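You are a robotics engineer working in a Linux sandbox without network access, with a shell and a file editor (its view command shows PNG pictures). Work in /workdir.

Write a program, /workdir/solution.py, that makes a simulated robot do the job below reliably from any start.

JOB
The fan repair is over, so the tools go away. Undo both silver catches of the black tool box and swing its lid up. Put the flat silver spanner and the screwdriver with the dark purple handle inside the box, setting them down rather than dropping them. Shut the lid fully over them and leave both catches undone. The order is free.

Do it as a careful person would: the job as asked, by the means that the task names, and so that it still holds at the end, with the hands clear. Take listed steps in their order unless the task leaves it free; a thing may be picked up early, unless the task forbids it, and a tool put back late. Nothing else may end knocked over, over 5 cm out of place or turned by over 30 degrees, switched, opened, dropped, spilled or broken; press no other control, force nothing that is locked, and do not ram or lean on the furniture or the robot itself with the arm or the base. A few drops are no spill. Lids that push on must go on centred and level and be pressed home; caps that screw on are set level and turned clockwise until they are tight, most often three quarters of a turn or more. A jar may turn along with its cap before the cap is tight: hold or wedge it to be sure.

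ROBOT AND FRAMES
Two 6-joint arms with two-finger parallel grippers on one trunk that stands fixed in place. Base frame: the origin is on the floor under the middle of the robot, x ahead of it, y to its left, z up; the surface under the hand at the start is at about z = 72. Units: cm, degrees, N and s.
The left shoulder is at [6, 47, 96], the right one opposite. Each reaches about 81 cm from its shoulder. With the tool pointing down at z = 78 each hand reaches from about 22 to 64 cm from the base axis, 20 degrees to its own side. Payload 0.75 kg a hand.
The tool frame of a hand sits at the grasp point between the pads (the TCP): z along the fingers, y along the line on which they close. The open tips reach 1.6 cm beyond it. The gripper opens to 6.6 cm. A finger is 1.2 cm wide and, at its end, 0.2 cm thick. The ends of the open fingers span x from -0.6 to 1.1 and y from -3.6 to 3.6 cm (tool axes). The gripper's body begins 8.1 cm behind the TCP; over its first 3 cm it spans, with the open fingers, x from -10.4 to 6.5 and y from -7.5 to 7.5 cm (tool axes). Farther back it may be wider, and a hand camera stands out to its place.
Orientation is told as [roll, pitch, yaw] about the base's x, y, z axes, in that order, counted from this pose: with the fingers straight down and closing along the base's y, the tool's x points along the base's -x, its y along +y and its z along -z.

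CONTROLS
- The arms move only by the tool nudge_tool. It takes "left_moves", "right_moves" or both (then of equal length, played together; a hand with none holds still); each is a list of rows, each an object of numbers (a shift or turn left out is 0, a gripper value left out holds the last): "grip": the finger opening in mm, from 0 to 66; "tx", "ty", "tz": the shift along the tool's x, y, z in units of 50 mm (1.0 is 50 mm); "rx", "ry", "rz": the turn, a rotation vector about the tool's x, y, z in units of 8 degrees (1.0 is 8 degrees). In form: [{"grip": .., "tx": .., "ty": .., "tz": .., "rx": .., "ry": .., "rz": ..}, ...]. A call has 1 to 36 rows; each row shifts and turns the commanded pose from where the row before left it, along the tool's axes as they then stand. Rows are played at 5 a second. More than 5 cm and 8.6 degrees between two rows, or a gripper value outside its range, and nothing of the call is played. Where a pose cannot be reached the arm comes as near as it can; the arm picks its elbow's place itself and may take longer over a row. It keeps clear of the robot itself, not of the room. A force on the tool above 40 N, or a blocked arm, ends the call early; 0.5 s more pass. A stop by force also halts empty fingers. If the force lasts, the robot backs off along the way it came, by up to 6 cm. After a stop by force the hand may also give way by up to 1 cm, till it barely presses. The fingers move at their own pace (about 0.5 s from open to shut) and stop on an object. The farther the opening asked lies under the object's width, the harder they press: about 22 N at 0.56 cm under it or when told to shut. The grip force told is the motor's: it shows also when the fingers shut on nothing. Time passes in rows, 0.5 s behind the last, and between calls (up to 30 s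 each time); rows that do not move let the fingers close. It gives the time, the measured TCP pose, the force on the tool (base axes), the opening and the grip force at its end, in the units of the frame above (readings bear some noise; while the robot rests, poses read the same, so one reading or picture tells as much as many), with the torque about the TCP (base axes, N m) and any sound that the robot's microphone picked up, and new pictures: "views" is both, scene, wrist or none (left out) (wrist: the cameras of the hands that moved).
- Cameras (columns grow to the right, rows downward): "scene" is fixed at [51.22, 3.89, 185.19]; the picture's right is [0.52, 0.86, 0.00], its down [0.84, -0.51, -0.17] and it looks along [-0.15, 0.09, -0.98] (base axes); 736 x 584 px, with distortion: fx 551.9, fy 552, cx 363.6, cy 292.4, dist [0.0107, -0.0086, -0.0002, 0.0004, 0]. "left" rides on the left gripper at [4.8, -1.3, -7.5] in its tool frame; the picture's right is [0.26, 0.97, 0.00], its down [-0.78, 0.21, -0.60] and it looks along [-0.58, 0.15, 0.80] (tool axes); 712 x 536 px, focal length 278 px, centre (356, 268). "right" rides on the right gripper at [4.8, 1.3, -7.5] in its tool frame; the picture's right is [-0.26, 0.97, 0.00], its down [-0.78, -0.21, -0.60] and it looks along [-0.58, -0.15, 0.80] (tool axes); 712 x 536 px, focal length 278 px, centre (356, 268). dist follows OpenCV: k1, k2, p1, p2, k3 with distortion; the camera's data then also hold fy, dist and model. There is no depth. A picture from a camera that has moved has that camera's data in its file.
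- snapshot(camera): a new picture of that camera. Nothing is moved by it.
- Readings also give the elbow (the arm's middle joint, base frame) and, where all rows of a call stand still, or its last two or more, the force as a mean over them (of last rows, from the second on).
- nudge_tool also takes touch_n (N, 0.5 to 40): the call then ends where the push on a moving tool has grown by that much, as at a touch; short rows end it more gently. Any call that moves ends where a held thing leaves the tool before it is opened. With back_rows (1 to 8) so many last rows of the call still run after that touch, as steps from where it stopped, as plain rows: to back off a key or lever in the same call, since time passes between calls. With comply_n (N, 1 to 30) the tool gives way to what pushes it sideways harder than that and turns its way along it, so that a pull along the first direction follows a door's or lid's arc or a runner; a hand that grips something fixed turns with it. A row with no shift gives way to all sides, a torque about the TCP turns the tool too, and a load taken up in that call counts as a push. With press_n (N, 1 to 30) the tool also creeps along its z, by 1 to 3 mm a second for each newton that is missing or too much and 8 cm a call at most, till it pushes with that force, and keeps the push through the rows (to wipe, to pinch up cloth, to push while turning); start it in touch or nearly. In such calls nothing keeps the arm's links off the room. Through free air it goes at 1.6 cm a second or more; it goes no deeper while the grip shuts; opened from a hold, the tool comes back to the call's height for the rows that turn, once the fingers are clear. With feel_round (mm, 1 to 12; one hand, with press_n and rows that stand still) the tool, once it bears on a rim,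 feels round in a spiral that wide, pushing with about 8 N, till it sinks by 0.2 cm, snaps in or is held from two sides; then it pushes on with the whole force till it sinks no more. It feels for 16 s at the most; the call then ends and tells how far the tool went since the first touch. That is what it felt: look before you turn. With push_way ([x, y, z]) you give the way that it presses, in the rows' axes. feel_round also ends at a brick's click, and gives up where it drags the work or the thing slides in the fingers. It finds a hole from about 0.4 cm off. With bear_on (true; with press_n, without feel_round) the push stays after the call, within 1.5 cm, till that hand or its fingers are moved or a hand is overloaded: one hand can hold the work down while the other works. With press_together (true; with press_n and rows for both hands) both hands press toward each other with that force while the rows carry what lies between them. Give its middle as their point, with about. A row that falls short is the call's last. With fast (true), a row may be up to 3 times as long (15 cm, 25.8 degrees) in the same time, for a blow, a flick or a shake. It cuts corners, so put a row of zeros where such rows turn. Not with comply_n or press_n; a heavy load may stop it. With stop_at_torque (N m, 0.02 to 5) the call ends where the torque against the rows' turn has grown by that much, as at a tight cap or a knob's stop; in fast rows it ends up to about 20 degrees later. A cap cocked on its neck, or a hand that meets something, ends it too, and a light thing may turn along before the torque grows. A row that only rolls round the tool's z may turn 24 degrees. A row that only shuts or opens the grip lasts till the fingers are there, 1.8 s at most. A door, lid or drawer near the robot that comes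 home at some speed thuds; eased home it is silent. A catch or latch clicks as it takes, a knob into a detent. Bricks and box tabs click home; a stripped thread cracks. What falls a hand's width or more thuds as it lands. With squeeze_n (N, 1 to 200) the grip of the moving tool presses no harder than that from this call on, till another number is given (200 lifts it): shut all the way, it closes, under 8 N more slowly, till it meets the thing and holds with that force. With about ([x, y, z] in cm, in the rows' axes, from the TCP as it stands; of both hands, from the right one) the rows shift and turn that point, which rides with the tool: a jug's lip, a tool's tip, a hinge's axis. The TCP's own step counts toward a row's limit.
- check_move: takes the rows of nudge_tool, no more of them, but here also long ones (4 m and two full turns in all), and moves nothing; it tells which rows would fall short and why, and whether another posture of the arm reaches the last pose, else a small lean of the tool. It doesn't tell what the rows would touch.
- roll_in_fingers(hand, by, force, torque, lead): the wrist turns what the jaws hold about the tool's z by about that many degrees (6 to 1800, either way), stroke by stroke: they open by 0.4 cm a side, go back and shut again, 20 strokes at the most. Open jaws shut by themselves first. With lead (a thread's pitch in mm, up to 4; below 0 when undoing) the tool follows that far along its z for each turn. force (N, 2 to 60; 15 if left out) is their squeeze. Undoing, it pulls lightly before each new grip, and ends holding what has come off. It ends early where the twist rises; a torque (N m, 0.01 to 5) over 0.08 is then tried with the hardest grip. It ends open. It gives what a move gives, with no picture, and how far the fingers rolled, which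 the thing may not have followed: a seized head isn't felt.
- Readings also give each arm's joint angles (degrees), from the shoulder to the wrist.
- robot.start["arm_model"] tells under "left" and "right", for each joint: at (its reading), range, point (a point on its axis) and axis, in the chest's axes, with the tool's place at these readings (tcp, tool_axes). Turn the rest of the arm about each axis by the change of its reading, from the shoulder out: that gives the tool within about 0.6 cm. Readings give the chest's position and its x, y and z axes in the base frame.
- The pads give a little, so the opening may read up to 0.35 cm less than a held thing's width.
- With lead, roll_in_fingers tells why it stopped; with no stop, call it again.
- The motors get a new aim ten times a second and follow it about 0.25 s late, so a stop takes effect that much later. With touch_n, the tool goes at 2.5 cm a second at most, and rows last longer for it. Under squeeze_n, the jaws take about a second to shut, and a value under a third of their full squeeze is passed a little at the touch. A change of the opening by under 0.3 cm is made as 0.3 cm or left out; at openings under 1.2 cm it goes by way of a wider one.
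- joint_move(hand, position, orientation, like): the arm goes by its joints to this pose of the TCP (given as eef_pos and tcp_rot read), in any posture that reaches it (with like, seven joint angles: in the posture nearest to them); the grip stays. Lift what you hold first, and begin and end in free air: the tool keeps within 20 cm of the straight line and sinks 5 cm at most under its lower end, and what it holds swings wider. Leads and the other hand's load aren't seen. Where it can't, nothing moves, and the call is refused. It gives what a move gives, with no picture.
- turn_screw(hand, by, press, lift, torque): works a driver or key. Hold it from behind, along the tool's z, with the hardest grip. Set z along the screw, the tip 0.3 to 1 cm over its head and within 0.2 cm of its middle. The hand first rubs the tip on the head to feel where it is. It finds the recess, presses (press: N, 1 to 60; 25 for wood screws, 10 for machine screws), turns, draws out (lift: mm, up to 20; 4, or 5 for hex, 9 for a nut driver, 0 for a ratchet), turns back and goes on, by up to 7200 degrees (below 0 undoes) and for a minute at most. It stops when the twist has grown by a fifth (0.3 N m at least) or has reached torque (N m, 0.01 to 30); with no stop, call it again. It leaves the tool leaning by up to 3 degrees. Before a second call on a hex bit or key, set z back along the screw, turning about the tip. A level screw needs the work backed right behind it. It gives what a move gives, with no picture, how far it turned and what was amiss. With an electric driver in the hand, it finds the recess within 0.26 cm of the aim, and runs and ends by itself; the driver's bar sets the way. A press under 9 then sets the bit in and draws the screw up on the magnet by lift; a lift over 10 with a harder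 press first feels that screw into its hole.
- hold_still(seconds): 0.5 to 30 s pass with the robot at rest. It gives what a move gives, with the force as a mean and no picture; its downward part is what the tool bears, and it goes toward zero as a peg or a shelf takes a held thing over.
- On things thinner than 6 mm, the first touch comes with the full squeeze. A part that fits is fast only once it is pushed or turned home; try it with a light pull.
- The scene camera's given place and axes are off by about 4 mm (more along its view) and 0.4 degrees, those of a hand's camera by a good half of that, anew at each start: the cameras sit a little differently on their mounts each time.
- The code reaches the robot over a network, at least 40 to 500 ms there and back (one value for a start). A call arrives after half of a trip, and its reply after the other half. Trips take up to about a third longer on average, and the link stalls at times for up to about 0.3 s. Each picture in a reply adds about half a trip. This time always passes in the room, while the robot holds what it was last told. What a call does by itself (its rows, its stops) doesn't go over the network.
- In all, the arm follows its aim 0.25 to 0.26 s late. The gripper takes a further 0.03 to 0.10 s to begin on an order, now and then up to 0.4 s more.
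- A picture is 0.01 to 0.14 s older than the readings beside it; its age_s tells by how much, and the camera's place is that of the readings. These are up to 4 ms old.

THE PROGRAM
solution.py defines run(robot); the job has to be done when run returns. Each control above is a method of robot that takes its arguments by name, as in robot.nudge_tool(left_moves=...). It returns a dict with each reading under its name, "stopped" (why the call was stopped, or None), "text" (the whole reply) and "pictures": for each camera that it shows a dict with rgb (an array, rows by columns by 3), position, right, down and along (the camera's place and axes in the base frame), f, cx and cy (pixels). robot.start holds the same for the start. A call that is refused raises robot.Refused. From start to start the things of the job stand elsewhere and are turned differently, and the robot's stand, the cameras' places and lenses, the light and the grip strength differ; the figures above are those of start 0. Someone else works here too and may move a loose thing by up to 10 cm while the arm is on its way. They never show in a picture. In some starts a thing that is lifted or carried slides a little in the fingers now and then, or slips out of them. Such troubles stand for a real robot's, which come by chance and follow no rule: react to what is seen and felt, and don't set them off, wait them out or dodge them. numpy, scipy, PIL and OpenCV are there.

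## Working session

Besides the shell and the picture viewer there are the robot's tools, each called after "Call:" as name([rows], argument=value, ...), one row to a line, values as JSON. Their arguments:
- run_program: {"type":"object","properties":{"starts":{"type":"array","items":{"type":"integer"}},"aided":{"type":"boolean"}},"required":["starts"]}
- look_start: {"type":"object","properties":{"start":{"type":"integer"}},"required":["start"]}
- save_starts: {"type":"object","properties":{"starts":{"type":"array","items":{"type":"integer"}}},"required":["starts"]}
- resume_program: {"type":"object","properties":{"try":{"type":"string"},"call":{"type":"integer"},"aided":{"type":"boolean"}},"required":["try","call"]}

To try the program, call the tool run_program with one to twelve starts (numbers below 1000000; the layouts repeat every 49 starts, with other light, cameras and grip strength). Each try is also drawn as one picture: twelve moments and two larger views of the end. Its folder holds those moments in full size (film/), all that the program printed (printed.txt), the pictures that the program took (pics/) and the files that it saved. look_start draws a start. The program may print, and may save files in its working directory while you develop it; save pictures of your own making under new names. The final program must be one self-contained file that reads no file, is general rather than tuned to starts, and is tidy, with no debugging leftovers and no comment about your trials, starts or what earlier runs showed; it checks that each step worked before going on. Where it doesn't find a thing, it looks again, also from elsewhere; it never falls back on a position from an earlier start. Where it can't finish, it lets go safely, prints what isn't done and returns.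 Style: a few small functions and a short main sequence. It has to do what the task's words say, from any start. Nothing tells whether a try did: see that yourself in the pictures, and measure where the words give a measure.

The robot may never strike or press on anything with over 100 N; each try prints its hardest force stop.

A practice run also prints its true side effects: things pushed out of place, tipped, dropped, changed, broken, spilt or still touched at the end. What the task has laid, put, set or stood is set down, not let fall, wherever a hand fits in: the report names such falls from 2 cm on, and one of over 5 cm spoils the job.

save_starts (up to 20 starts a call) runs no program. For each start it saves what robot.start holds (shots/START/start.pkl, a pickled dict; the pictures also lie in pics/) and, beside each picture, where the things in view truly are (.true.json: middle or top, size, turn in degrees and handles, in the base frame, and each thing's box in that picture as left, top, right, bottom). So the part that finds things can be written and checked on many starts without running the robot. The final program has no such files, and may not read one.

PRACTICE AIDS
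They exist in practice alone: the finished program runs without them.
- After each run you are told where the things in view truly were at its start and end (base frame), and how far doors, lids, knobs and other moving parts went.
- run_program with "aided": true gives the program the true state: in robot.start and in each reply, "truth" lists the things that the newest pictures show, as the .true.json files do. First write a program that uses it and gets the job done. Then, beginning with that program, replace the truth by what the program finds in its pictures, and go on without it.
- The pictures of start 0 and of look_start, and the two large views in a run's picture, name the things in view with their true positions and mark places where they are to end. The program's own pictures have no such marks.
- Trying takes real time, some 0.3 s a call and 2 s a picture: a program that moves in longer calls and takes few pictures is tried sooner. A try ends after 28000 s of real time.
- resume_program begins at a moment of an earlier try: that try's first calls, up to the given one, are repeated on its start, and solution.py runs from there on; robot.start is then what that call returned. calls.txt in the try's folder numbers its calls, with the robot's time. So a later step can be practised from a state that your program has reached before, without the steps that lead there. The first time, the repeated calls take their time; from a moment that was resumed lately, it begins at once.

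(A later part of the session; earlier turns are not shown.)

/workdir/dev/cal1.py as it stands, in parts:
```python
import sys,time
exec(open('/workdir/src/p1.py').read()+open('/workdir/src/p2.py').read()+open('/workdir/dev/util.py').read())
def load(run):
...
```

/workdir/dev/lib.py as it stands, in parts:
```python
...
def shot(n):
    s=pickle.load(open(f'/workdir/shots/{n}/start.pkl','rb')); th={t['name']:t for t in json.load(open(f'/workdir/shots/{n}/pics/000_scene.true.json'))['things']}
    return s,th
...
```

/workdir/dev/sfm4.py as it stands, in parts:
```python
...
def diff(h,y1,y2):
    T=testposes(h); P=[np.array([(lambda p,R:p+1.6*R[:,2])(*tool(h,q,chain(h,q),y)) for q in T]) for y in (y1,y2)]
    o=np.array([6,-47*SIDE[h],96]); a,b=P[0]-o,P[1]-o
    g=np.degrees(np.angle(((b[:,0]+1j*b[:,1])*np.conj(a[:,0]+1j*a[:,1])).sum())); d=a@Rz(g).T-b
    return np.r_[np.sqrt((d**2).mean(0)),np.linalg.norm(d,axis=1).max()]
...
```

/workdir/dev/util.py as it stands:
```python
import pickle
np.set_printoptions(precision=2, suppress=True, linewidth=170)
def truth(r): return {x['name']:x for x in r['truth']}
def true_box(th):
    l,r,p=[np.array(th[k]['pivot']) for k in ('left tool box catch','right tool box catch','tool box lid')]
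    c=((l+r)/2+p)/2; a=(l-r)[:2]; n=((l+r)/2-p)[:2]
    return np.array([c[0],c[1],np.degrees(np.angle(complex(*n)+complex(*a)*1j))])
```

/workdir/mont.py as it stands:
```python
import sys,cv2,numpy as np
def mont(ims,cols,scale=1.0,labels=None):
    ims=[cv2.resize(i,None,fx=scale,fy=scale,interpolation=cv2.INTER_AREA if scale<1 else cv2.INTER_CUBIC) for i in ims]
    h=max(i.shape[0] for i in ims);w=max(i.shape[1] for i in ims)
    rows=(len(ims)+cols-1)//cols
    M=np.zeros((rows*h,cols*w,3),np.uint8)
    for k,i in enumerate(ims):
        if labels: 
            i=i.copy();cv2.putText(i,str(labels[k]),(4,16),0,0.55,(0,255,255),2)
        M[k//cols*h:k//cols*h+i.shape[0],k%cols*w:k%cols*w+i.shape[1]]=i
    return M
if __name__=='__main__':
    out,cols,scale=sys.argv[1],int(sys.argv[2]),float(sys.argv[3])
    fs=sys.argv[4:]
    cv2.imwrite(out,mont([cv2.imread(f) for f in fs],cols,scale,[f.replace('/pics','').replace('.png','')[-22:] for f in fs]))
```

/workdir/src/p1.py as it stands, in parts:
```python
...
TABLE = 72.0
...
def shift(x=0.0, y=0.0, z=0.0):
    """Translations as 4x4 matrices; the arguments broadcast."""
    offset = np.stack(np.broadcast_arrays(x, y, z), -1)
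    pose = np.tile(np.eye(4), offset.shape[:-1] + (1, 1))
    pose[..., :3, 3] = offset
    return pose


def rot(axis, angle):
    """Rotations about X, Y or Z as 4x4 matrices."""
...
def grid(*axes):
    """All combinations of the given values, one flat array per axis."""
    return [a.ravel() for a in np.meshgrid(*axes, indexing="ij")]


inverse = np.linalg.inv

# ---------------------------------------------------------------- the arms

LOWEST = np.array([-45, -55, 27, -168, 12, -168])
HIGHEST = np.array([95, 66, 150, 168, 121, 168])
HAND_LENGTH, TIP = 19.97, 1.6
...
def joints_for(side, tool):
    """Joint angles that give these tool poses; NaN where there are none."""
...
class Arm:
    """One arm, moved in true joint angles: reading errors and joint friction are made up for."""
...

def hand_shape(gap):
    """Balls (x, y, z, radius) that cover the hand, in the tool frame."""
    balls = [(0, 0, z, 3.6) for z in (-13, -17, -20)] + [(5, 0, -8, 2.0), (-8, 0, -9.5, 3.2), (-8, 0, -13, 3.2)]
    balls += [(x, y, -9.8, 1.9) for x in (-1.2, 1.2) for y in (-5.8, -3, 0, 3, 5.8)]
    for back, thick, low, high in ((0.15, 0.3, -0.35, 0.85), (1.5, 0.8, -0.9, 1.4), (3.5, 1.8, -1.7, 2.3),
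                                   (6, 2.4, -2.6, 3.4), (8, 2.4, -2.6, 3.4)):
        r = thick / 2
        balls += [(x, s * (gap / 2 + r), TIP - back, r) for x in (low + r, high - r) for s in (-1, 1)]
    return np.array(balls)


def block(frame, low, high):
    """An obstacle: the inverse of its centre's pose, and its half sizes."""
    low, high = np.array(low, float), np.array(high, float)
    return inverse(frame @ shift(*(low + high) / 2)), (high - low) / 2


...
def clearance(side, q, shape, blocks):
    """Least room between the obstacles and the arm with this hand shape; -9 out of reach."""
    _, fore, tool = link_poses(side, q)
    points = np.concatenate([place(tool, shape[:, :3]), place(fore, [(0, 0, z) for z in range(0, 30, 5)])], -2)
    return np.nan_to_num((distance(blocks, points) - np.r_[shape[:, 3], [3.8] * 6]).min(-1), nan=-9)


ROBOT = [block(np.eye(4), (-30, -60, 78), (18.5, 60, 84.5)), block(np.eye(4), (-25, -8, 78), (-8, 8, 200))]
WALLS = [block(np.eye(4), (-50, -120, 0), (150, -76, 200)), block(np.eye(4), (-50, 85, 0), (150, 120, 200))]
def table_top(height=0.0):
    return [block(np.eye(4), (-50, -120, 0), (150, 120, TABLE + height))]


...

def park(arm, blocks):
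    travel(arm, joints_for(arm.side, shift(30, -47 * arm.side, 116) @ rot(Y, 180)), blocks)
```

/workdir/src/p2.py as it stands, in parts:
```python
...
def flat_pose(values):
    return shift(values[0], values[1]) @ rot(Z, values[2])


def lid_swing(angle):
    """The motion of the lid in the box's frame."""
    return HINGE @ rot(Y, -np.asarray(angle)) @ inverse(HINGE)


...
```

View /workdir/v/a.png

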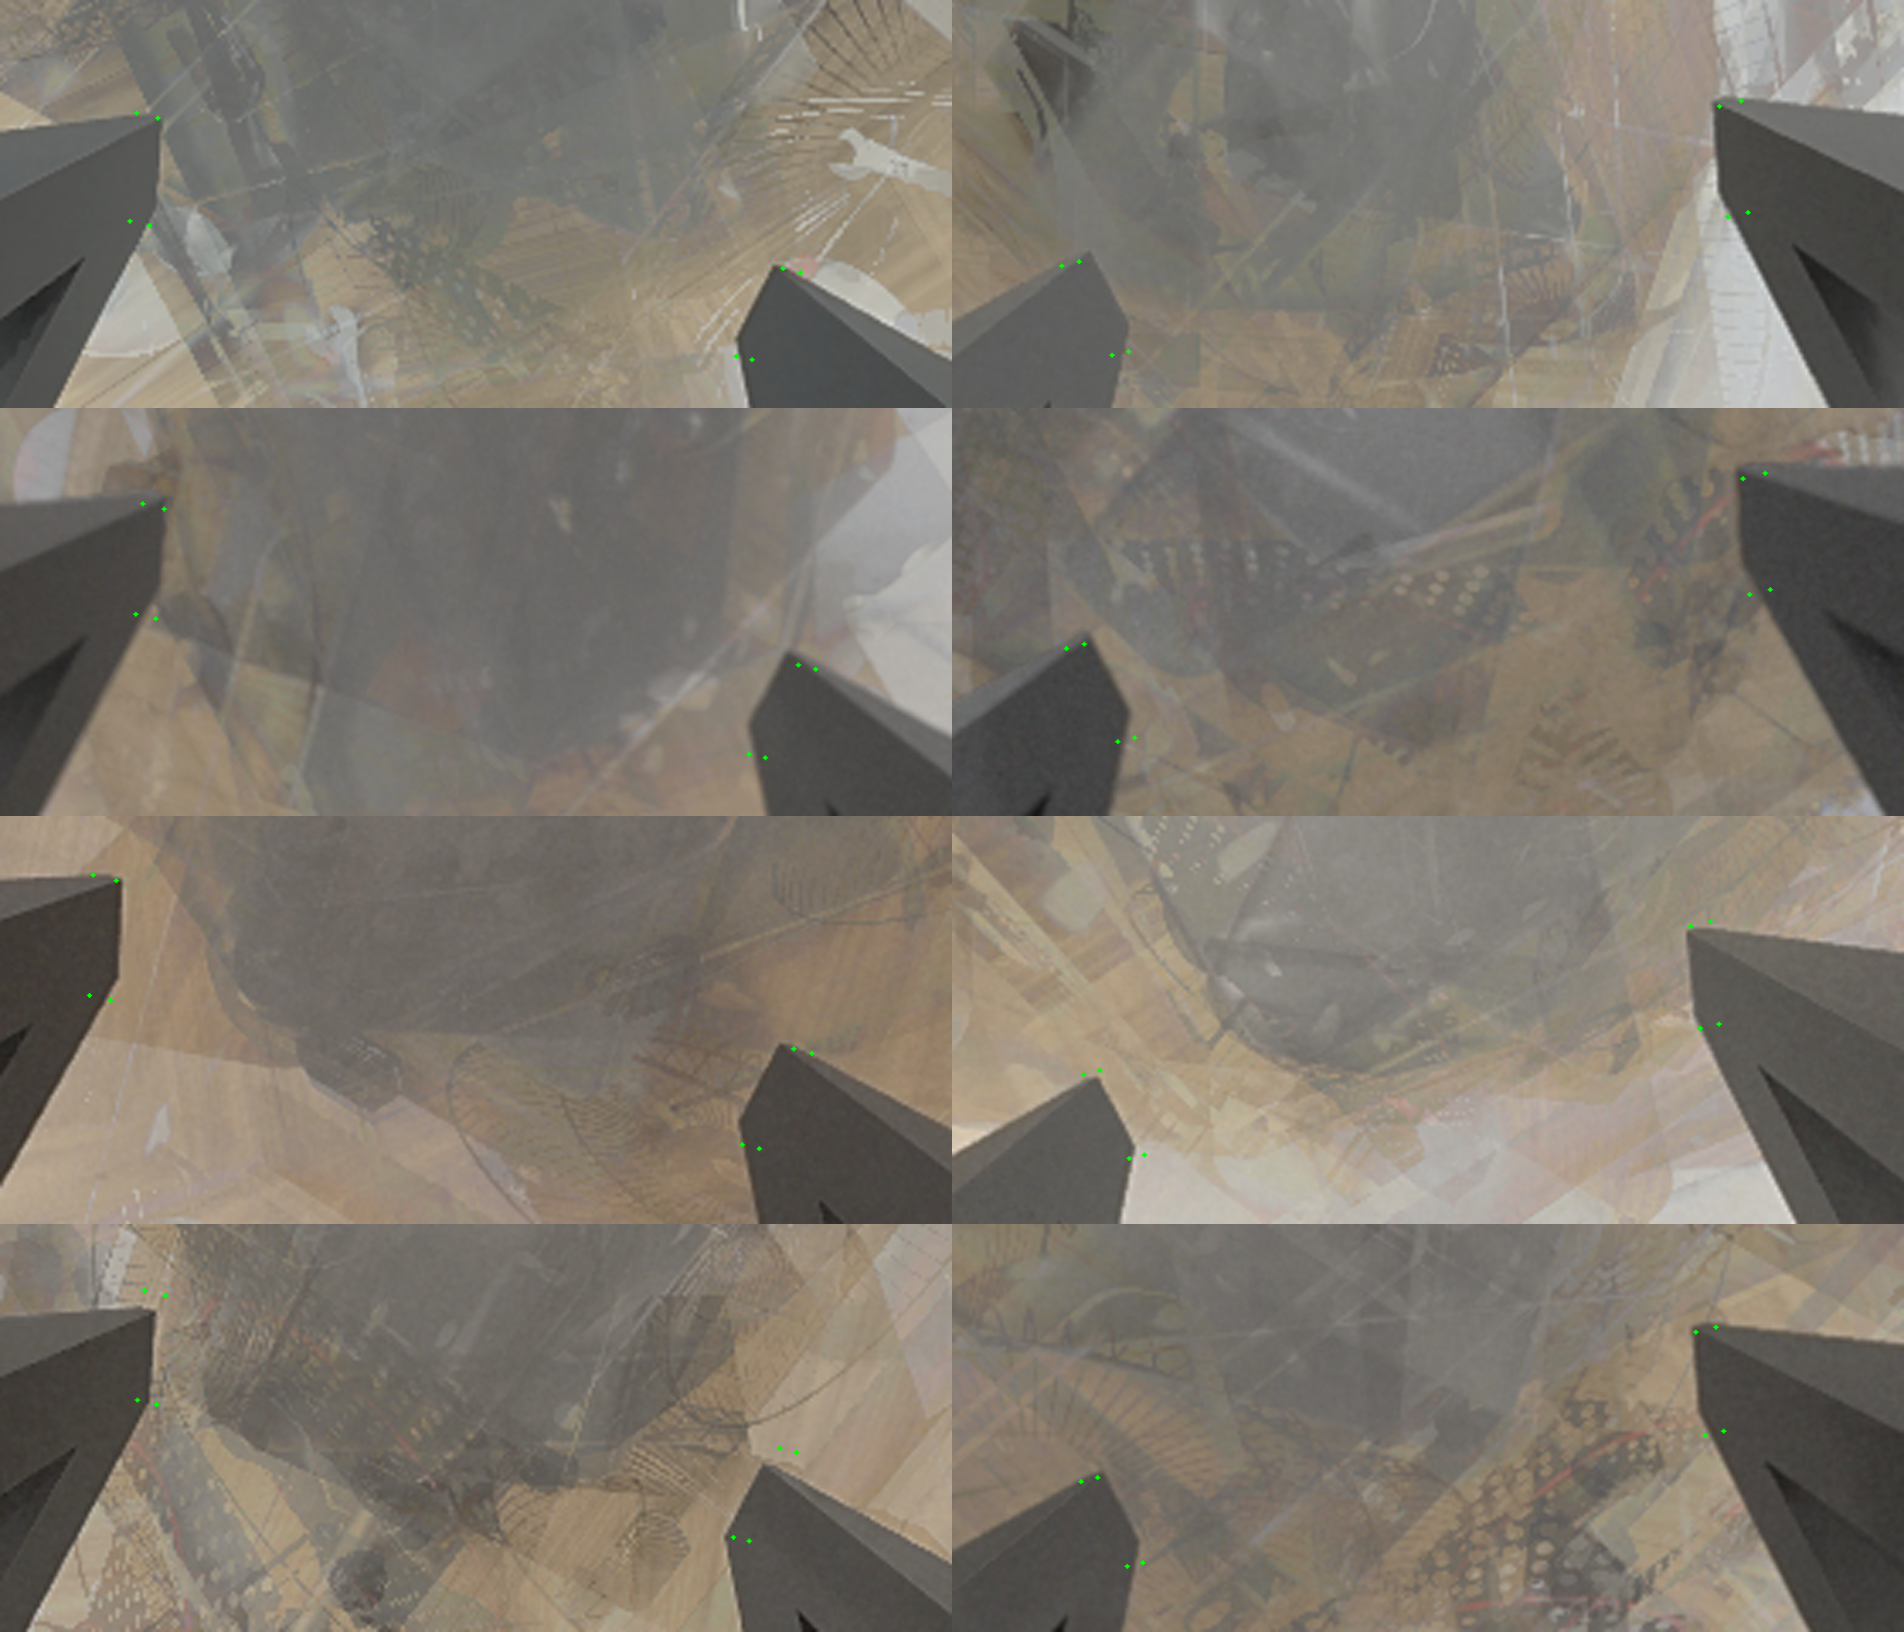

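```bash
cd /workdir; grep -n -A32 "def catch\|def undo\|def flip" runs/008_start4/solution.py | head -80; cat runs/008_start4/printed.txt | tail -60 | cut -c1-220
```

```text
 right want [ 37.6 -21.5  96.3] at [ 37.61 -21.87  96.17] F [-9.3, -6.8, 1.0] gap 0.0 {'left ': 99.9, 'right': 0.0, 'lid': -0.0} [51.1, -5.3, 78.1] [] 51.7
 right want [ 41.4 -17.   88.3] at [ 41.43 -16.86  88.25] F [-3.6, -0.5, 1.6] gap 0.0 {'left ': 99.9, 'right': 0.0, 'lid': -0.0} [51.1, -5.3, 78.1] [] 56.2
 right want [ 41.4 -16.8  85.5] at [ 42.26 -16.64  87.73] F [-8.0, -6.5, 24.1] gap 0.0 {'left ': 99.9, 'right': -0.0, 'lid': -0.0} [51.3, -5.1, 78.1] [] 57.0
15 right want [ 40.42 -16.8   84.72] at [ 42.21 -16.71  87.76] F [-0.5, -5.8, 27.6] gap 0.0 {'left ': 99.9, 'right': 1.7, 'lid': -0.0} [51.3, -5.1, 78.1] [] 57.8
   STOP stopped in row 1 (right hand): the force on the tool passed its limit at 44 N (the readings are from after the stop); the commanded pose is now the measured one
30 right want [ 39.53 -16.8   84.29] at [ 41.01 -16.82  86.21] F [0.5, 0.9, -6.9] gap 0.0 {'left ': 99.9, 'right': 45.9, 'lid': -0.0} [51.9, -4.6, 78.1] [] 59.1
45 right want [ 38.77 -16.8   83.65] at [ 39.86 -16.53  85.7 ] F [2.0, 1.1, 7.7] gap 0.0 {'left ': 99.9, 'right': 48.4, 'lid': -0.0} [51.9, -4.6, 78.1] [] 59.9
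60 right want [ 38.21 -16.8   82.83] at [ 39.27 -16.5   84.8 ] F [3.2, 1.8, 6.6] gap 0.0 {'left ': 100.0, 'right': 62.0, 'lid': -0.0} [51.9, -4.6, 78.1] [] 60.7
75 right want [ 37.88 -16.8   81.89] at [ 39.01 -16.52  83.86] F [3.6, 1.5, 7.6] gap 0.0 {'left ': 100.0, 'right': 74.3, 'lid': -0.0} [51.9, -4.6, 78.1] [] 61.5
90 right want [ 37.8 -16.8  80.9] at [ 38.88 -16.45  82.84] F [2.1, 0.0, 7.9] gap 0.0 {'left ': 100.0, 'right': 85.9, 'lid': -0.0} [51.9, -4.6, 78.1] [] 62.3
105 right want [ 37.98 -16.8   79.92] at [ 38.73 -16.53  81.63] F [-4.6, -3.4, 7.7] gap 0.0 {'left ': 100.0, 'right': 99.9, 'lid': -0.0} [51.9, -4.6, 78.1] ['heard: click'] 63.1
 right want [ 34.6 -18.5  90.3] at [ 35.19 -18.44  91.03] F [11.0, 4.3, -6.8] gap 0.0 {'left ': 100.0, 'right': 99.9, 'lid': -0.0} [51.9, -4.6, 78.1] [] 64.3
[  56.41   33.98    0.    117.92 -157.87   42.54  169.06]
 right want [34. -9. 90.] at [ 34.74 -15.68  91.67] F [-7.3, -7.2, 4.7] gap 0.0 {'left ': 100.0, 'right': 99.9, 'lid': -0.0} [51.9, -4.6, 78.1] [] 66.3
 right want [38.5 -5.5 83.6] at [38.59 -6.15 90.86] F [-5.4, -11.6, 2.0] gap 0.0 {'left ': 100.0, 'right': 99.9, 'lid': -0.0} [51.9, -4.6, 78.1] [] 70.7
 right want [40.5 -5.5 83.6] at [ 62.16  -5.52 112.53] F [2.9, 0.0, 2.7] gap 0.0 {'left ': 100.0, 'right': 99.9, 'lid': -0.0} [61.7, 1.9, 78.1] [] 78.8
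   STOP stopped in row 2 (right hand): the force on the tool passed its limit at 62 N (the readings are from after the stop); the commanded pose is now the measured one
 right want [41.5 -5.5 83.6] at [ 37.12 -40.93  72.75] F [-0.8, 2.8, 7.3] gap 0.0 {'left ': 100.0, 'right': 99.9, 'lid': -0.0} [61.7, 1.9, 78.1] [] 84.8
   STOP stopped in row 2 (right hand): the force on the tool passed its limit at 40 N (the readings are from after the stop); the commanded pose is now the measured one
 right want [41.7 -5.5 85. ] at [ 37.05 -40.52  72.75] F [-4.3, 2.9, 1.6] gap 0.0 {'left ': 100.0, 'right': 99.9, 'lid': -0.0} [61.7, 1.9, 78.1] [] 85.8
 right want [41.7 -5.5 86. ] at [ 39.66 -19.91  79.46] F [-2.5, -4.3, -11.9] gap 0.0 {'left ': 100.0, 'right': 99.9, 'lid': -0.0} [61.7, 1.9, 78.1] [] 88.3
 right want [41.7 -5.5 87. ] at [ 40.11 -20.06  80.36] F [-2.1, -0.5, -12.6] gap 0.0 {'left ': 100.0, 'right': 99.9, 'lid': -0.0} [61.7, 1.9, 78.1] [] 89.2
 right want [41.7 -5.5 88. ] at [ 40.54 -20.42  81.09] F [-3.2, 0.2, -12.1] gap 0.0 {'left ': 100.0, 'right': 99.9, 'lid': -0.0} [61.7, 1.9, 78.1] [] 89.9
```

```bash
cd /workdir; cat dev/e7.py | head -70; head -24 runs/008_start4/printed.txt | cut -c1-220
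```

```text
def both(robot,st,A,L,pa,pl,**k):
    ra=[];rl=[]
    for (p1,R1),(p2,R2) in zip(pa,pl):
        ra+=rows_to(A.cp,A.cR,p1,R1,n=1); rl+=rows_to(L.cp,L.cR,p2,R2,n=1); A.cp,A.cR,L.cp,L.cR=p1,R1,p2,R2
    r=st['r']=robot.nudge_tool(left_moves=rl,right_moves=ra,**k)
    if r['stopped']:
        print('STOP',r['stopped']); A.cp,A.cR=A.pose(); L.cp,L.cR=L.pose()
def run(robot):
    st={'r':robot.start}; A=Arm(robot,'right',st); L=Arm(robot,'left',st)
    t=truth(robot.start); piv=np.array(t['tool box lid']['pivot']); u=unit(t['tool box lid']['axis']); n=np.cross([0,0,1.],u); up=np.array([0,0,1.])
    print(piv,u,n)
    A.go(A.at()+[0,0,14],A.cR)
    def spot(ang,sg,out): return piv+Rot.from_rotvec(u*np.radians(ang)).apply(14*n+2.3*up)+sg*(20+out)*u
    Rs={}
    for a,sg in ((A,-1),(L,1)):
        R=frame([.45,-sg*.8,-.4],np.cross([.45,-sg*.8,-.4],up)); Rs[sg]=R
        print(R,[ik(a.h,spot(g,sg,0)-R@TIP,R) for g in (0,50,105)])
        a.jgo(spot(0,sg,5)+10*up,R,grip=0)
        a.go(spot(0,sg,3),R,fix=2,views='both')
    for out in (2,1.5,1,.5,0,-.5,-1,-1.5):
        both(robot,st,A,L,[(spot(0,-1,out)-Rs[-1]@TIP,Rs[-1])],[(spot(0,1,out)-Rs[1]@TIP,Rs[1])])
        A.show(str(out),spot(0,-1,out));L.show(str(out),spot(0,1,out))
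    for g in range(5,41,5):
        both(robot,st,A,L,[(spot(g,-1,out)-Rs[-1]@TIP,Rs[-1])],[(spot(g,1,out)-Rs[1]@TIP,Rs[1])],views='both' if g==40 else 'none')
        A.show(str(g),spot(g,-1,out));L.show(str(g),spot(g,1,out))
    out=2
    both(robot,st,A,L,[(spot(g,-1,out)-Rs[-1]@TIP,Rs[-1])],[(spot(g,1,out)-Rs[1]@TIP,Rs[1])]); A.show('rel')
    for i in range(3): st['r']=robot.hold_still(seconds=.5); A.show('wait')
 right want [ 37.6 -21.5  96.3] at [ 37.61 -21.87  96.17] F [-9.3, -6.8, 1.0] gap 0.0 {'left ': 99.9, 'right': 0.0, 'lid': -0.0} [51.1, -5.3, 78.1] [] 51.7
 right want [ 41.4 -17.   88.3] at [ 41.43 -16.86  88.25] F [-3.6, -0.5, 1.6] gap 0.0 {'left ': 99.9, 'right': 0.0, 'lid': -0.0} [51.1, -5.3, 78.1] [] 56.2
 right want [ 41.4 -16.8  85.5] at [ 42.26 -16.64  87.73] F [-8.0, -6.5, 24.1] gap 0.0 {'left ': 99.9, 'right': -0.0, 'lid': -0.0} [51.3, -5.1, 78.1] [] 57.0
15 right want [ 40.42 -16.8   84.72] at [ 42.21 -16.71  87.76] F [-0.5, -5.8, 27.6] gap 0.0 {'left ': 99.9, 'right': 1.7, 'lid': -0.0} [51.3, -5.1, 78.1] [] 57.8
   STOP stopped in row 1 (right hand): the force on the tool passed its limit at 44 N (the readings are from after the stop); the commanded pose is now the measured one
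30 right want [ 39.53 -16.8   84.29] at [ 41.01 -16.82  86.21] F [0.5, 0.9, -6.9] gap 0.0 {'left ': 99.9, 'right': 45.9, 'lid': -0.0} [51.9, -4.6, 78.1] [] 59.1
45 right want [ 38.77 -16.8   83.65] at [ 39.86 -16.53  85.7 ] F [2.0, 1.1, 7.7] gap 0.0 {'left ': 99.9, 'right': 48.4, 'lid': -0.0} [51.9, -4.6, 78.1] [] 59.9
60 right want [ 38.21 -16.8   82.83] at [ 39.27 -16.5   84.8 ] F [3.2, 1.8, 6.6] gap 0.0 {'left ': 100.0, 'right': 62.0, 'lid': -0.0} [51.9, -4.6, 78.1] [] 60.7
75 right want [ 37.88 -16.8   81.89] at [ 39.01 -16.52  83.86] F [3.6, 1.5, 7.6] gap 0.0 {'left ': 100.0, 'right': 74.3, 'lid': -0.0} [51.9, -4.6, 78.1] [] 61.5
90 right want [ 37.8 -16.8  80.9] at [ 38.88 -16.45  82.84] F [2.1, 0.0, 7.9] gap 0.0 {'left ': 100.0, 'right': 85.9, 'lid': -0.0} [51.9, -4.6, 78.1] [] 62.3
105 right want [ 37.98 -16.8   79.92] at [ 38.73 -16.53  81.63] F [-4.6, -3.4, 7.7] gap 0.0 {'left ': 100.0, 'right': 99.9, 'lid': -0.0} [51.9, -4.6, 78.1] ['heard: click'] 63.1
 right want [ 34.6 -18.5  90.3] at [ 35.19 -18.44  91.03] F [11.0, 4.3, -6.8] gap 0.0 {'left ': 100.0, 'right': 99.9, 'lid': -0.0} [51.9, -4.6, 78.1] [] 64.3
[  56.41   33.98    0.    117.92 -157.87   42.54  169.06]
 right want [34. -9. 90.] at [ 34.74 -15.68  91.67] F [-7.3, -7.2, 4.7] gap 0.0 {'left ': 100.0, 'right': 99.9, 'lid': -0.0} [51.9, -4.6, 78.1] [] 66.3
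 right want [38.5 -5.5 83.6] at [38.59 -6.15 90.86] F [-5.4, -11.6, 2.0] gap 0.0 {'left ': 100.0, 'right': 99.9, 'lid': -0.0} [51.9, -4.6, 78.1] [] 70.7
 right want [40.5 -5.5 83.6] at [ 62.16  -5.52 112.53] F [2.9, 0.0, 2.7] gap 0.0 {'left ': 100.0, 'right': 99.9, 'lid': -0.0} [61.7, 1.9, 78.1] [] 78.8
   STOP stopped in row 2 (right hand): the force on the tool passed its limit at 62 N (the readings are from after the stop); the commanded pose is now the measured one
 right want [41.5 -5.5 83.6] at [ 37.12 -40.93  72.75] F [-0.8, 2.8, 7.3] gap 0.0 {'left ': 100.0, 'right': 99.9, 'lid': -0.0} [61.7, 1.9, 78.1] [] 84.8
   STOP stopped in row 2 (right hand): the force on the tool passed its limit at 40 N (the readings are from after the stop); the commanded pose is now the measured one
 right want [41.7 -5.5 85. ] at [ 37.05 -40.52  72.75] F [-4.3, 2.9, 1.6] gap 0.0 {'left ': 100.0, 'right': 99.9, 'lid': -0.0} [61.7, 1.9, 78.1] [] 85.8
 right want [41.7 -5.5 86. ] at [ 39.66 -19.91  79.46] F [-2.5, -4.3, -11.9] gap 0.0 {'left ': 100.0, 'right': 99.9, 'lid': -0.0} [61.7, 1.9, 78.1] [] 88.3
 right want [41.7 -5.5 87. ] at [ 40.11 -20.06  80.36] F [-2.1, -0.5, -12.6] gap 0.0 {'left ': 100.0, 'right': 99.9, 'lid': -0.0} [61.7, 1.9, 78.1] [] 89.2
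 right want [41.7 -5.5 88. ] at [ 40.54 -20.42  81.09] F [-3.2, 0.2, -12.1] gap 0.0 {'left ': 100.0, 'right': 99.9, 'lid': -0.0} [61.7, 1.9, 78.1] [] 89.9
```

```bash
cd /workdir; cat dev/e6.py | head -50; cat runs/007_start4/printed.txt | cut -c1-200 | tail -32
```

```text
def run(robot):
    st={'r':robot.start}; A=Arm(robot,'right',st); L=Arm(robot,'left',st)
    A.go(A.at()+[0,0,14],A.cR)
    R=frame([0,.5,-.87],[-1,0,0]); 
    if R[2,0]<0: R=frame([0,.5,-.87],[1,0,0])
    c=np.array([52.7,-9,91.6]); Z=np.zeros(3)
    A.jgo(c+[0,-4,8],R,Z,grip=66,views='wrist')
    A.go(c,R,Z,fix=3,views='both')
    A.send([(A.cp,A.cR)],grip=0,still=4,views='wrist'); A.show('gripped')
    piv=np.array([62.9,-9,84.4])
    for ang in (10,20,30,40):
        Q=Ry(ang); A.go(piv+Q@(c-piv)+[0,0,1],Ry(ang*.5)@R,Z,tag=str(ang))
    A.send([(A.cp,A.cR)],views='both')
    A.send([(A.cp,A.cR)],grip=66); A.show('released')
    for i in range(3): st['r']=robot.hold_still(seconds=.5); A.show('wait')
20 right want [ 38.28 -16.58  85.29] at [ 38.62 -16.51  85.64] F [4.2, 2.2, 4.5] gap 0.0 {'left ': 0.0, 'right': 0.0, 'lid': -0.0} [50.9, -5.0, 78.1] [] 14.4
30 right want [ 37.67 -16.58  84.96] at [ 38.03 -16.52  85.39] F [3.5, 1.4, 5.3] gap 0.0 {'left ': 0.0, 'right': 0.0, 'lid': -0.0} [50.9, -5.0, 78.1] [] 15.2
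40 right want [ 37.11 -16.58  84.53] at [ 37.51 -16.41  85.16] F [2.3, 1.1, 8.1] gap 0.0 {'left ': 0.0, 'right': 0.0, 'lid': -0.0} [50.9, -5.0, 78.1] [] 16.0
50 right want [ 36.65 -16.58  84.02] at [ 37.01 -16.43  84.71] F [2.5, 0.9, 7.8] gap 0.0 {'left ': 0.0, 'right': 0.0, 'lid': -0.0} [50.9, -5.0, 78.1] [] 16.8
60 right want [ 36.27 -16.58  83.42] at [ 36.61 -16.41  84.07] F [2.0, 1.5, 7.2] gap 0.0 {'left ': 0.0, 'right': 0.0, 'lid': -0.0} [50.9, -5.0, 78.1] [] 17.6
70 right want [ 36.01 -16.58  82.78] at [ 36.4  -16.37  83.44] F [4.0, 1.6, 7.5] gap 0.0 {'left ': 0.0, 'right': 0.0, 'lid': -0.0} [50.9, -5.0, 78.1] [] 18.5
80 right want [ 35.87 -16.58  82.09] at [ 36.24 -16.47  82.73] F [3.7, 1.2, 7.8] gap 0.0 {'left ': 0.0, 'right': 0.0, 'lid': -0.0} [50.9, -5.0, 78.1] [] 19.3
90 right want [ 35.84 -16.58  81.4 ] at [ 36.06 -16.41  81.93] F [-0.3, -0.7, 7.3] gap 0.0 {'left ': 0.0, 'right': 0.0, 'lid': -0.0} [50.9, -5.0, 78.1] [] 20.1
100 right want [ 35.93 -16.58  80.71] at [ 35.97 -16.4   81.22] F [-2.4, -2.2, 7.9] gap 0.0 {'left ': 0.0, 'right': 0.0, 'lid': -0.0} [50.9, -5.0, 78.1] [] 20.9
110 right want [ 36.15 -16.58  80.04] at [ 35.95 -16.48  80.39] F [-6.1, -4.7, 9.0] gap 0.0 {'left ': 0.0, 'right': 0.0, 'lid': -0.0} [50.9, -5.0, 78.1] [] 21.6
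 right want [ 33.2 -18.2  90.3] at [ 33.51 -17.93  89.79] F [10.9, 5.6, -6.8] gap 0.0 {'left ': 0.0, 'right': 0.0, 'lid': -0.0} [50.9, -5.0, 78.1] [] 22.9
 right want [ 30.2 -41.2 107.3] at [ 30.02 -41.09 107.07] F [-4.3, 4.5, -6.0] gap 0.0 {'left ': 0.0, 'right': 0.0, 'lid': -0.0} [50.9, -5.0, 78.1] [] 25.1
[[ 0.   -0.91  0.42]
 [-0.64 -0.32 -0.69]
 [ 0.77 -0.27 -0.58]] [ 46.28  24.54   0.   115.17 142.69  16.72   9.3 ]
 left want [36.2 11.2 96.3] at [36.19 11.11 96.98] F [5.1, -1.8, 1.9] gap 0.0 {'left ': 0.0, 'right': 0.0, 'lid': -0.0} [50.9, -5.0, 78.1] [] 28.8
 left want [37.7  8.2 88.8] at [37.75  8.1  88.72] F [-7.6, 9.4, 5.6] gap 0.0 {'left ': 0.0, 'right': 0.0, 'lid': -0.0} [50.9, -5.0, 78.1] [] 31.6
 left want [40.   6.7 87.8] at [40.07  6.77 87.77] F [-9.0, 8.2, 5.1] gap 0.0 {'left ': 0.0, 'right': 0.0, 'lid': -0.0} [50.9, -5.0, 78.1] [] 34.0
 left want [40.   6.5 86.5] at [40.34  6.35 87.33] F [-1.4, 4.5, 17.8] gap 0.0 {'left ': 0.0, 'right': 0.0, 'lid': -0.0} [50.9, -5.0, 78.1] [] 37.3
10 left want [38.87  6.57 84.53] at [40.24  6.35 87.32] F [5.8, 1.6, 16.7] gap 0.0 {'left ': 1.5, 'right': 0.0, 'lid': -0.0} [50.9, -5.0, 78.1] [] 38.1
20 left want [38.21  6.57 84.32] at [39.53  6.28 87.12] F [1.6, 4.3, 17.1] gap 0.0 {'left ': 11.0, 'right': 0.0, 'lid': -0.0} [50.9, -5.1, 78.2] [] 39.0
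30 left want [37.59  6.57 83.99] at [37.86  6.2  85.09] F [2.4, -2.8, 6.8] gap 0.0 {'left ': 46.6, 'right': 0.0, 'lid': -0.0} [51.1, -5.3, 78.1] [] 39.8
40 left want [37.04  6.57 83.56] at [37.4  6.4 84.5] F [4.3, -2.2, 7.8] gap 0.0 {'left ': 54.7, 'right': 0.0, 'lid': -0.0} [51.1, -5.3, 78.1] [] 40.6
50 left want [36.57  6.57 83.05] at [36.95  6.36 84.02] F [3.7, -1.8, 6.8] gap 0.0 {'left ': 63.7, 'right': 0.0, 'lid': -0.0} [51.1, -5.3, 78.1] [] 41.4
60 left want [36.2   6.57 82.46] at [36.54  6.26 83.4 ] F [3.5, -2.7, 6.7] gap 0.0 {'left ': 73.2, 'right': 0.0, 'lid': -0.0} [51.1, -5.3, 78.1] [] 42.2
70 left want [35.94  6.57 81.81] at [36.17  6.3  82.64] F [2.6, -2.1, 6.7] gap 0.0 {'left ': 83.4, 'right': 0.0, 'lid': -0.0} [51.1, -5.3, 78.1] [] 43.1
80 left want [35.79  6.57 81.13] at [36.03  6.26 81.93] F [2.4, -2.1, 6.5] gap 0.0 {'left ': 99.9, 'right': 0.0, 'lid': -0.0} [51.1, -5.3, 78.1] ['heard: click'] 43.9
90 left want [35.76  6.57 80.43] at [35.91  6.26 81.17] F [0.8, 0.8, 6.7] gap 0.0 {'left ': 99.9, 'right': 0.0, 'lid': -0.0} [51.1, -5.3, 78.1] [] 44.7
100 left want [35.86  6.57 79.74] at [35.78  6.35 80.32] F [-3.2, 4.5, 7.3] gap 0.0 {'left ': 99.9, 'right': 0.0, 'lid': -0.0} [51.1, -5.3, 78.1] [] 45.5
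110 left want [36.07  6.57 79.07] at [35.84  6.47 79.42] F [-7.1, 6.8, 8.4] gap 0.0 {'left ': 99.9, 'right': 0.0, 'lid': -0.0} [51.1, -5.3, 78.1] [] 46.3
 left want [33.2  8.2 90.3] at [33.46  7.9  89.42] F [7.9, -9.7, -7.4] gap 0.0 {'left ': 99.9, 'right': 0.0, 'lid': -0.0} [51.1, -5.3, 78.1] [] 47.5
 left want [ 30.2  31.2 107.3] at [ 29.91  31.1  106.64] F [2.6, -1.3, -7.3] gap 0.0 {'left ': 99.9, 'right': 0.0, 'lid': -0.0} [51.1, -5.3, 78.1] [] 49.9
```

```bash
cd /workdir; python - <<'E'
s=open('src/p1.py').read()
a=s.index("def hand_shape(gap):"); b=s.index("def block(")
s=s[:a]+'''def hand_shape(gap, fingers=5):
    """Balls (x, y, z, radius) that cover the hand, in the tool frame; fewer finger sections leave out the tips."""
    balls = [(0, 0, z, 3.6) for z in (-13, -17, -20)] + [(5, 0, -8, 2.0), (-8, 0, -10.5, 2.6), (-7, 0, -13, 3.2)]
    balls += [(x, y, -9.8, 1.8) for x in (-1.2, 1.2) for y in (-5.9, -3, 0, 3, 5.9)]
    for back, thick, half in ((8, 2.4, 3.3), (6, 2.4, 3.0), (3.5, 1.6, 1.9), (1.5, 0.8, 1.1), (0.15, 0.3, 0.6))[:fingers]:
        balls += [(0.2 + i * (half - thick / 2), j * (gap + thick) / 2, TIP - back, thick / 2)
                  for i in (-1, 1) for j in (-1, 1)]
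    return np.array(balls)


'''+s[b:]
a=s.index("def park(arm")
s=s[:a]+'''def best_path(arms, tools, shape, blocks, room, cost=0.0):
    """The easiest of these tool paths (paths, poses, 4, 4) that keeps the room: (cost, arm, index, joint path)."""
    best = np.inf, None, None, None
    for arm in arms:
        q = joints_for(arm.side, tools)
        strain = np.maximum(1 - np.minimum(q - LOWEST, HIGHEST - q) / [10, 10, 20, 20, 20, 20], 0).sum(-1).max(-1)
        jump = abs(np.diff(q, axis=1)).max((1, 2))
        costs = np.where(jump < 30, cost + 2 * strain + jump / 30, np.inf)
        able = np.flatnonzero(costs < best[0])
        spare = (clearance(arm.side, q[able], shape, blocks) - room).min(-1)
        costs[able] += np.where(spare < 0, np.inf, np.maximum(1.5 - spare, 0))
        if costs.min() < best[0]:
            best = costs.min(), arm, costs.argmin(), q[costs.argmin()]
    return best


'''
s=s.replace('''    return [a.ravel() for a in np.meshgrid(*axes, indexing="ij")]
''','''    return [a.ravel() for a in np.meshgrid(*axes, indexing="ij")]


def choices(*axes):
    """Like grid, as columns that broadcast against the steps of a path."""
    return [column[:, None] for column in grid(*axes)]
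''')
open('src/p1.py','w').write(s)
E
cat > src/p3.py <<'E'
# ---------------------------------------------------------------- paths at the box

CATCH_PIVOT, CATCH_SPACING = shift(10.7, 0, 82.3), 11.2
DOWN = rot(Y, 180)
PAD = shift(0.25, 0, TIP)       # the middle between the fingertips' ends


def box_blocks(box, lid, catches=()):
    """The box's walls, its lid with the handle, and the undone catches, as obstacles."""
    blocks = [block(box @ rot(Z, turn), (out - 0.8, -half, TABLE), (out, half, 84.3))
              for turn, out, half in ((0, 10.5, 20), (90, 20, 10.5), (180, 10.5, 20), (270, 20, 10.5))]
    blocks += [block(box @ shift(y=side * CATCH_SPACING), (10.5, -1.9, 80), (15.6, 1.9, 82.5)) for side in catches]
    if lid is not None:
        blocks += [block(box @ lid_swing(lid), (-10.2, -19.8, 84.4), (10.2, 19.8, 89.7)),
                   block(box @ lid_swing(lid), (-1.1, -8, 89.7), (1.1, 8, 91.7))]
    return blocks


def catch_paths(box, side):
    """Shut fingertips slide down the lid behind a catch's tab and lever it out and down."""
    out, up, late = np.array([(1.6, 9, 0), (0.2, 6.6, 0), (-0.2, 5.3, 0), (-0.2, 4.3, 0), (0, 3.0, 0), (1.5, 2.3, 0.2),
                              (2.7, 1.7, 0.5), (3.6, 0.4, 0.8), (3.9, -1.4, 1), (4.3, 1.5, 1), (4.3, 5, 1), (4, 9, 1)]).T
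    tilt, lean, last_lean, roll = choices([-45, -30, -15, 0, 15, 30, 45], [0, 6], [-6, 0, 10, 20], [90, -90])
    cost = abs(tilt) / 45 - lean / 12 + abs(last_lean) / 20
    lean = 5 + abs(tilt) / 5 + lean + late * last_lean
    tips = box @ CATCH_PIVOT @ shift(out, side * CATCH_SPACING, up)
    return tips @ rot(X, tilt) @ rot(Y, lean) @ rot(Z, roll) @ DOWN @ inverse(PAD), cost.ravel()


def rim_paths(box):
    """One finger lifts the lid by its lip and props it; past half way the jaws pinch its front wall."""
    angle, out, up, depth, turn, gap, aside = np.array([
        (0, 4, -0.7, 0, -12, 6.6, 0), (0, 1.5, -0.7, 0, -12, 6.6, 0), (0, -0.3, -0.7, 0, -12, 6.6, 0),
        (1, -0.3, 0, 0, -12, 6.6, 0), (5, -0.4, 0, 0, -10, 6.6, 0), (9, -0.4, 0, 1, -5, 6.6, 0),
        (14, -0.3, 0, 2.5, 0, 6.6, 0), (22, -0.3, 0, 3, 12, 6.6, 0), (30, -0.3, 0, 3, 24, 6.6, 0.1),
        (38, -0.3, 0, 3, 36, 6.6, 0.3), (46, -0.3, 0, 3, 48, 6, 0.6), (53, -0.3, 0, 3, 60, 4.5, 0.9),
        (59, -0.3, 0, 3, 70, 2.4, 1), (62, -0.3, 0, 3, 84, 0.4, 1), (72, -0.3, 0, 3, 84, 0.4, 1),
        (82, -0.3, 0, 3, 84, 0.4, 1), (92, -0.3, 0, 3, 84, 0.4, 1), (103, -0.3, 0, 3, 84, 0.4, 1),
        (103, -0.3, 0, -3.5, 84, 0.4, 1)]).T
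    yaw, last_yaw, spot, roll = choices(np.arange(-45, 46, 15), np.arange(-45, 46, 15), [-15, -7, 0, 7, 15], [0, 180])
    cost = abs(yaw) / 45 + abs(last_yaw) / 90 + abs(spot) / 10
    yaw = yaw + (last_yaw - yaw) * np.minimum(angle / 62, 1)
    touch = box @ lid_swing(angle) @ shift(10.5 + out, spot * aside, 84.4 + up) @ rot(Y, turn)
    tips = touch @ shift(0.6 * abs(np.sin(np.radians(yaw))) - depth, 0, gap / 2) @ rot(Z, yaw)
    return tips @ rot(Y, -90) @ rot(Z, 90 + roll) @ inverse(PAD), cost.ravel(), angle, gap


def handle_paths(box, motions):
    """The jaws come down on the carry handle, take it through the motions (box frame) and draw back."""
    tilt, spot, roll = choices(np.arange(-50, 51, 10), [-4, 0, 4], [90, -90])
    back = np.r_[6, np.zeros(len(motions)), 5]
    motions = np.concatenate([motions[:1], motions, motions[-1:]])
    tips = box @ motions @ shift(0, spot, 90.15 + 0.6 * abs(np.sin(np.radians(tilt)))) @ rot(X, tilt)
    return tips @ shift(z=back) @ rot(Z, roll) @ DOWN @ inverse(PAD), (abs(tilt) / 100 + abs(spot) / 20).ravel()


E
cat > dev/t7.py <<'E'
exec(open('/workdir/dev/lib.py').read())
class R: start={'left_joint angles':[0]*7,'right_joint angles':[0]*7}
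arms=[Arm(R,h) for h in('left','right')]
def tb(n):
    s,th=shot(n); return np.r_[th['tool box']['centre'][:2],th['tool box']['yaw']-90]
def f(r): return '-' if r[1] is None else '%s%3d %.1f'%(r[1].hand[0],r[2],r[0])
if __name__=='__main__':
  for n in range(40):
    b=tb(n); B=flat_pose(b); room=ROBOT+WALLS+table_top(3.5); out=[]; t=time.time()
    for side in (-1,1):
        T,c=catch_paths(B,side); out.append(f(best_path(arms,T,hand_shape(0,2),room+box_blocks(B,SHUT),.3,c)))
    T,c,ang,gap=rim_paths(B); r=best_path(arms,T,hand_shape(6.6,2),room+box_blocks(B,None,(-1,1)),.5,c); out.append('F '+f(r))
    if r[1]: out.append([int(x[r[2]]) for x in grid(np.arange(-45, 46, 15), np.arange(-45, 46, 15), [-15, -7, 0, 7, 15], [0, 180])])
    T,c=handle_paths(B,lid_swing(np.linspace(0,103,12))); r=best_path(arms,T,hand_shape(5,2),room+box_blocks(B,None),.5,c); out.append('H '+f(r))
    if r[1]: out.append([int(x[r[2]]) for x in grid(np.arange(-50, 51, 10), [-4, 0, 4], [90, -90])])
    print(n,b,*out,round(time.time()-t,1),sep='  ')
E
python dev/t7.py
```

```text
0  [  45.9  -10.  -180. ]  l 58 0.9  r 59 1.0  F r 34 4.9  [-45, 0, 0, 0]  H -  0.1
1  [  45.9   -6.2 -186. ]  l 58 0.9  r 59 1.0  F r454 3.5  [45, 0, 0, 0]  H -  0.1
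2  [  45.9   -5.  -180. ]  l 58 0.9  r 59 1.0  F r454 4.3  [45, 0, 0, 0]  H -  0.1
3  [  45.6   -7.4 -182. ]  l 58 0.9  r 59 1.0  F r454 4.6  [45, 0, 0, 0]  H -  0.1
4  [  50.9   -5.  -180. ]  l 58 0.9  r 59 0.9  F r238 2.5  [0, -15, 15, 0]  H -  0.1
5  [  50.5   -9.1 -176. ]  l 58 0.9  r 59 1.0  F r236 2.3  [0, -15, 7, 0]  H -  0.1
6  [46.7 -7.8  4. ]  -  -  F -  H -  0.0
7  [  45.6  -16.8 -177. ]  r 59 0.9  r 57 1.3  F r 24 3.4  [-45, -15, 0, 0]  H -  0.1
8  [  52.1   -2.8 -171. ]  l 58 0.9  r 59 0.9  F l171 2.6  [-15, 0, -15, 180]  H -  0.1
9  [  50.9   -5.  -180. ]  l 58 0.9  r 59 0.9  F r238 2.5  [0, -15, 15, 0]  H -  0.1
10  [  51.2  -13.4 -183. ]  r 59 0.9  r 59 1.0  F r244 1.0  [0, 0, 0, 0]  H -  0.1
11  [  50.9   -5.  -180. ]  l 58 0.9  r 59 0.9  F r238 2.5  [0, -15, 15, 0]  H -  0.1
12  [45.6 -5.2  6. ]  -  -  F -  H -  0.0
13  [  50.9   -5.  -180. ]  l 58 0.9  r 59 0.9  F r238 2.5  [0, -15, 15, 0]  H -  0.1
14  [  47.4   -4.6 -181. ]  l 58 0.9  r 59 1.0  F r246 2.7  [0, 0, 7, 0]  H -  0.1
15  [  48.1  -10.3 -181. ]  l 58 0.9  r 59 1.0  F r244 1.3  [0, 0, 0, 0]  H -  0.1
16  [47.5 -2.  11. ]  -  -  F -  H -  0.0
17  [  55.9   -5.  -180. ]  l 59 0.9  r 59 0.9  F -  H -  0.1
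18  [  50.9   -5.  -180. ]  l 58 0.9  r 59 0.9  F r238 2.5  [0, -15, 15, 0]  H -  0.1
19  [  50.9    0.  -180. ]  l 58 0.9  r 59 0.9  F l251 3.9  [0, 15, -15, 180]  H -  0.1
20  [ 42.6 -26.5 -54. ]  r 58 0.9  r 48 2.9  F r 85 1.8  [-30, -30, 0, 180]  H -  0.1
21  [  55.9    0.  -180. ]  l 58 0.9  r 59 0.9  F -  H -  0.1
22  [  51.3   -6.1 -180. ]  l 58 0.9  r 59 0.9  F r238 2.5  [0, -15, 15, 0]  H -  0.1
23  [  53.8  -11.7 -174. ]  r 58 0.9  r 59 1.0  F -  H -  0.1
24  [44.7 -4.5  0. ]  -  -  F -  H -  0.0
25  [  56.1   -7.6 -181. ]  l 59 0.9  r 59 0.9  F -  H -  0.1
26  [ 48.6 -19.1  -4. ]  -  -  F -  H -  0.0
27  [  47.1   -9.5 -183. ]  l 58 0.9  r 59 1.0  F r104 1.8  [-30, 0, 0, 0]  H -  0.1
28  [  50.9    0.  -180. ]  l 58 0.9  r 59 0.9  F l251 3.9  [0, 15, -15, 180]  H -  0.1
29  [46.9  4.3 -9. ]  -  -  F -  H -  0.0
30  [  55.9    0.  -180. ]  l 58 0.9  r 59 0.9  F -  H -  0.1
31  [  48.    -1.9 -191. ]  l 58 0.9  r 59 0.9  F r246 1.5  [0, 0, 7, 0]  H -  0.1
32  [  48.8    1.8 -168. ]  l 58 0.9  r 59 0.9  F l243 1.4  [0, 0, -7, 180]  H -  0.1
33  [  51.9  -11.3 -173. ]  r 58 0.9  r 59 1.0  F r228 3.2  [0, -30, 15, 0]  H -  0.1
34  [  45.9   -2.  -183. ]  l 58 0.9  r 59 0.9  F r456 4.1  [45, 0, 7, 0]  H -  0.1
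35  [  51.9  -14.4 -181. ]  r 59 0.9  r 59 1.0  F r236 1.7  [0, -15, 7, 0]  H -  0.1
36  [  55.9    0.  -180. ]  l 58 0.9  r 59 0.9  F -  H -  0.1
37  [  50.9   -5.  -180. ]  l 58 0.9  r 59 0.9  F r238 2.5  [0, -15, 15, 0]  H -  0.1
38  [  46.5   -1.  -182. ]  l 58 0.9  r 59 0.9  F l103 4.2  [-30, 0, -7, 180]  H -  0.1
39  [  55.9    0.  -180. ]  l 58 0.9  r 59 0.9  F -  H -  0.1
```

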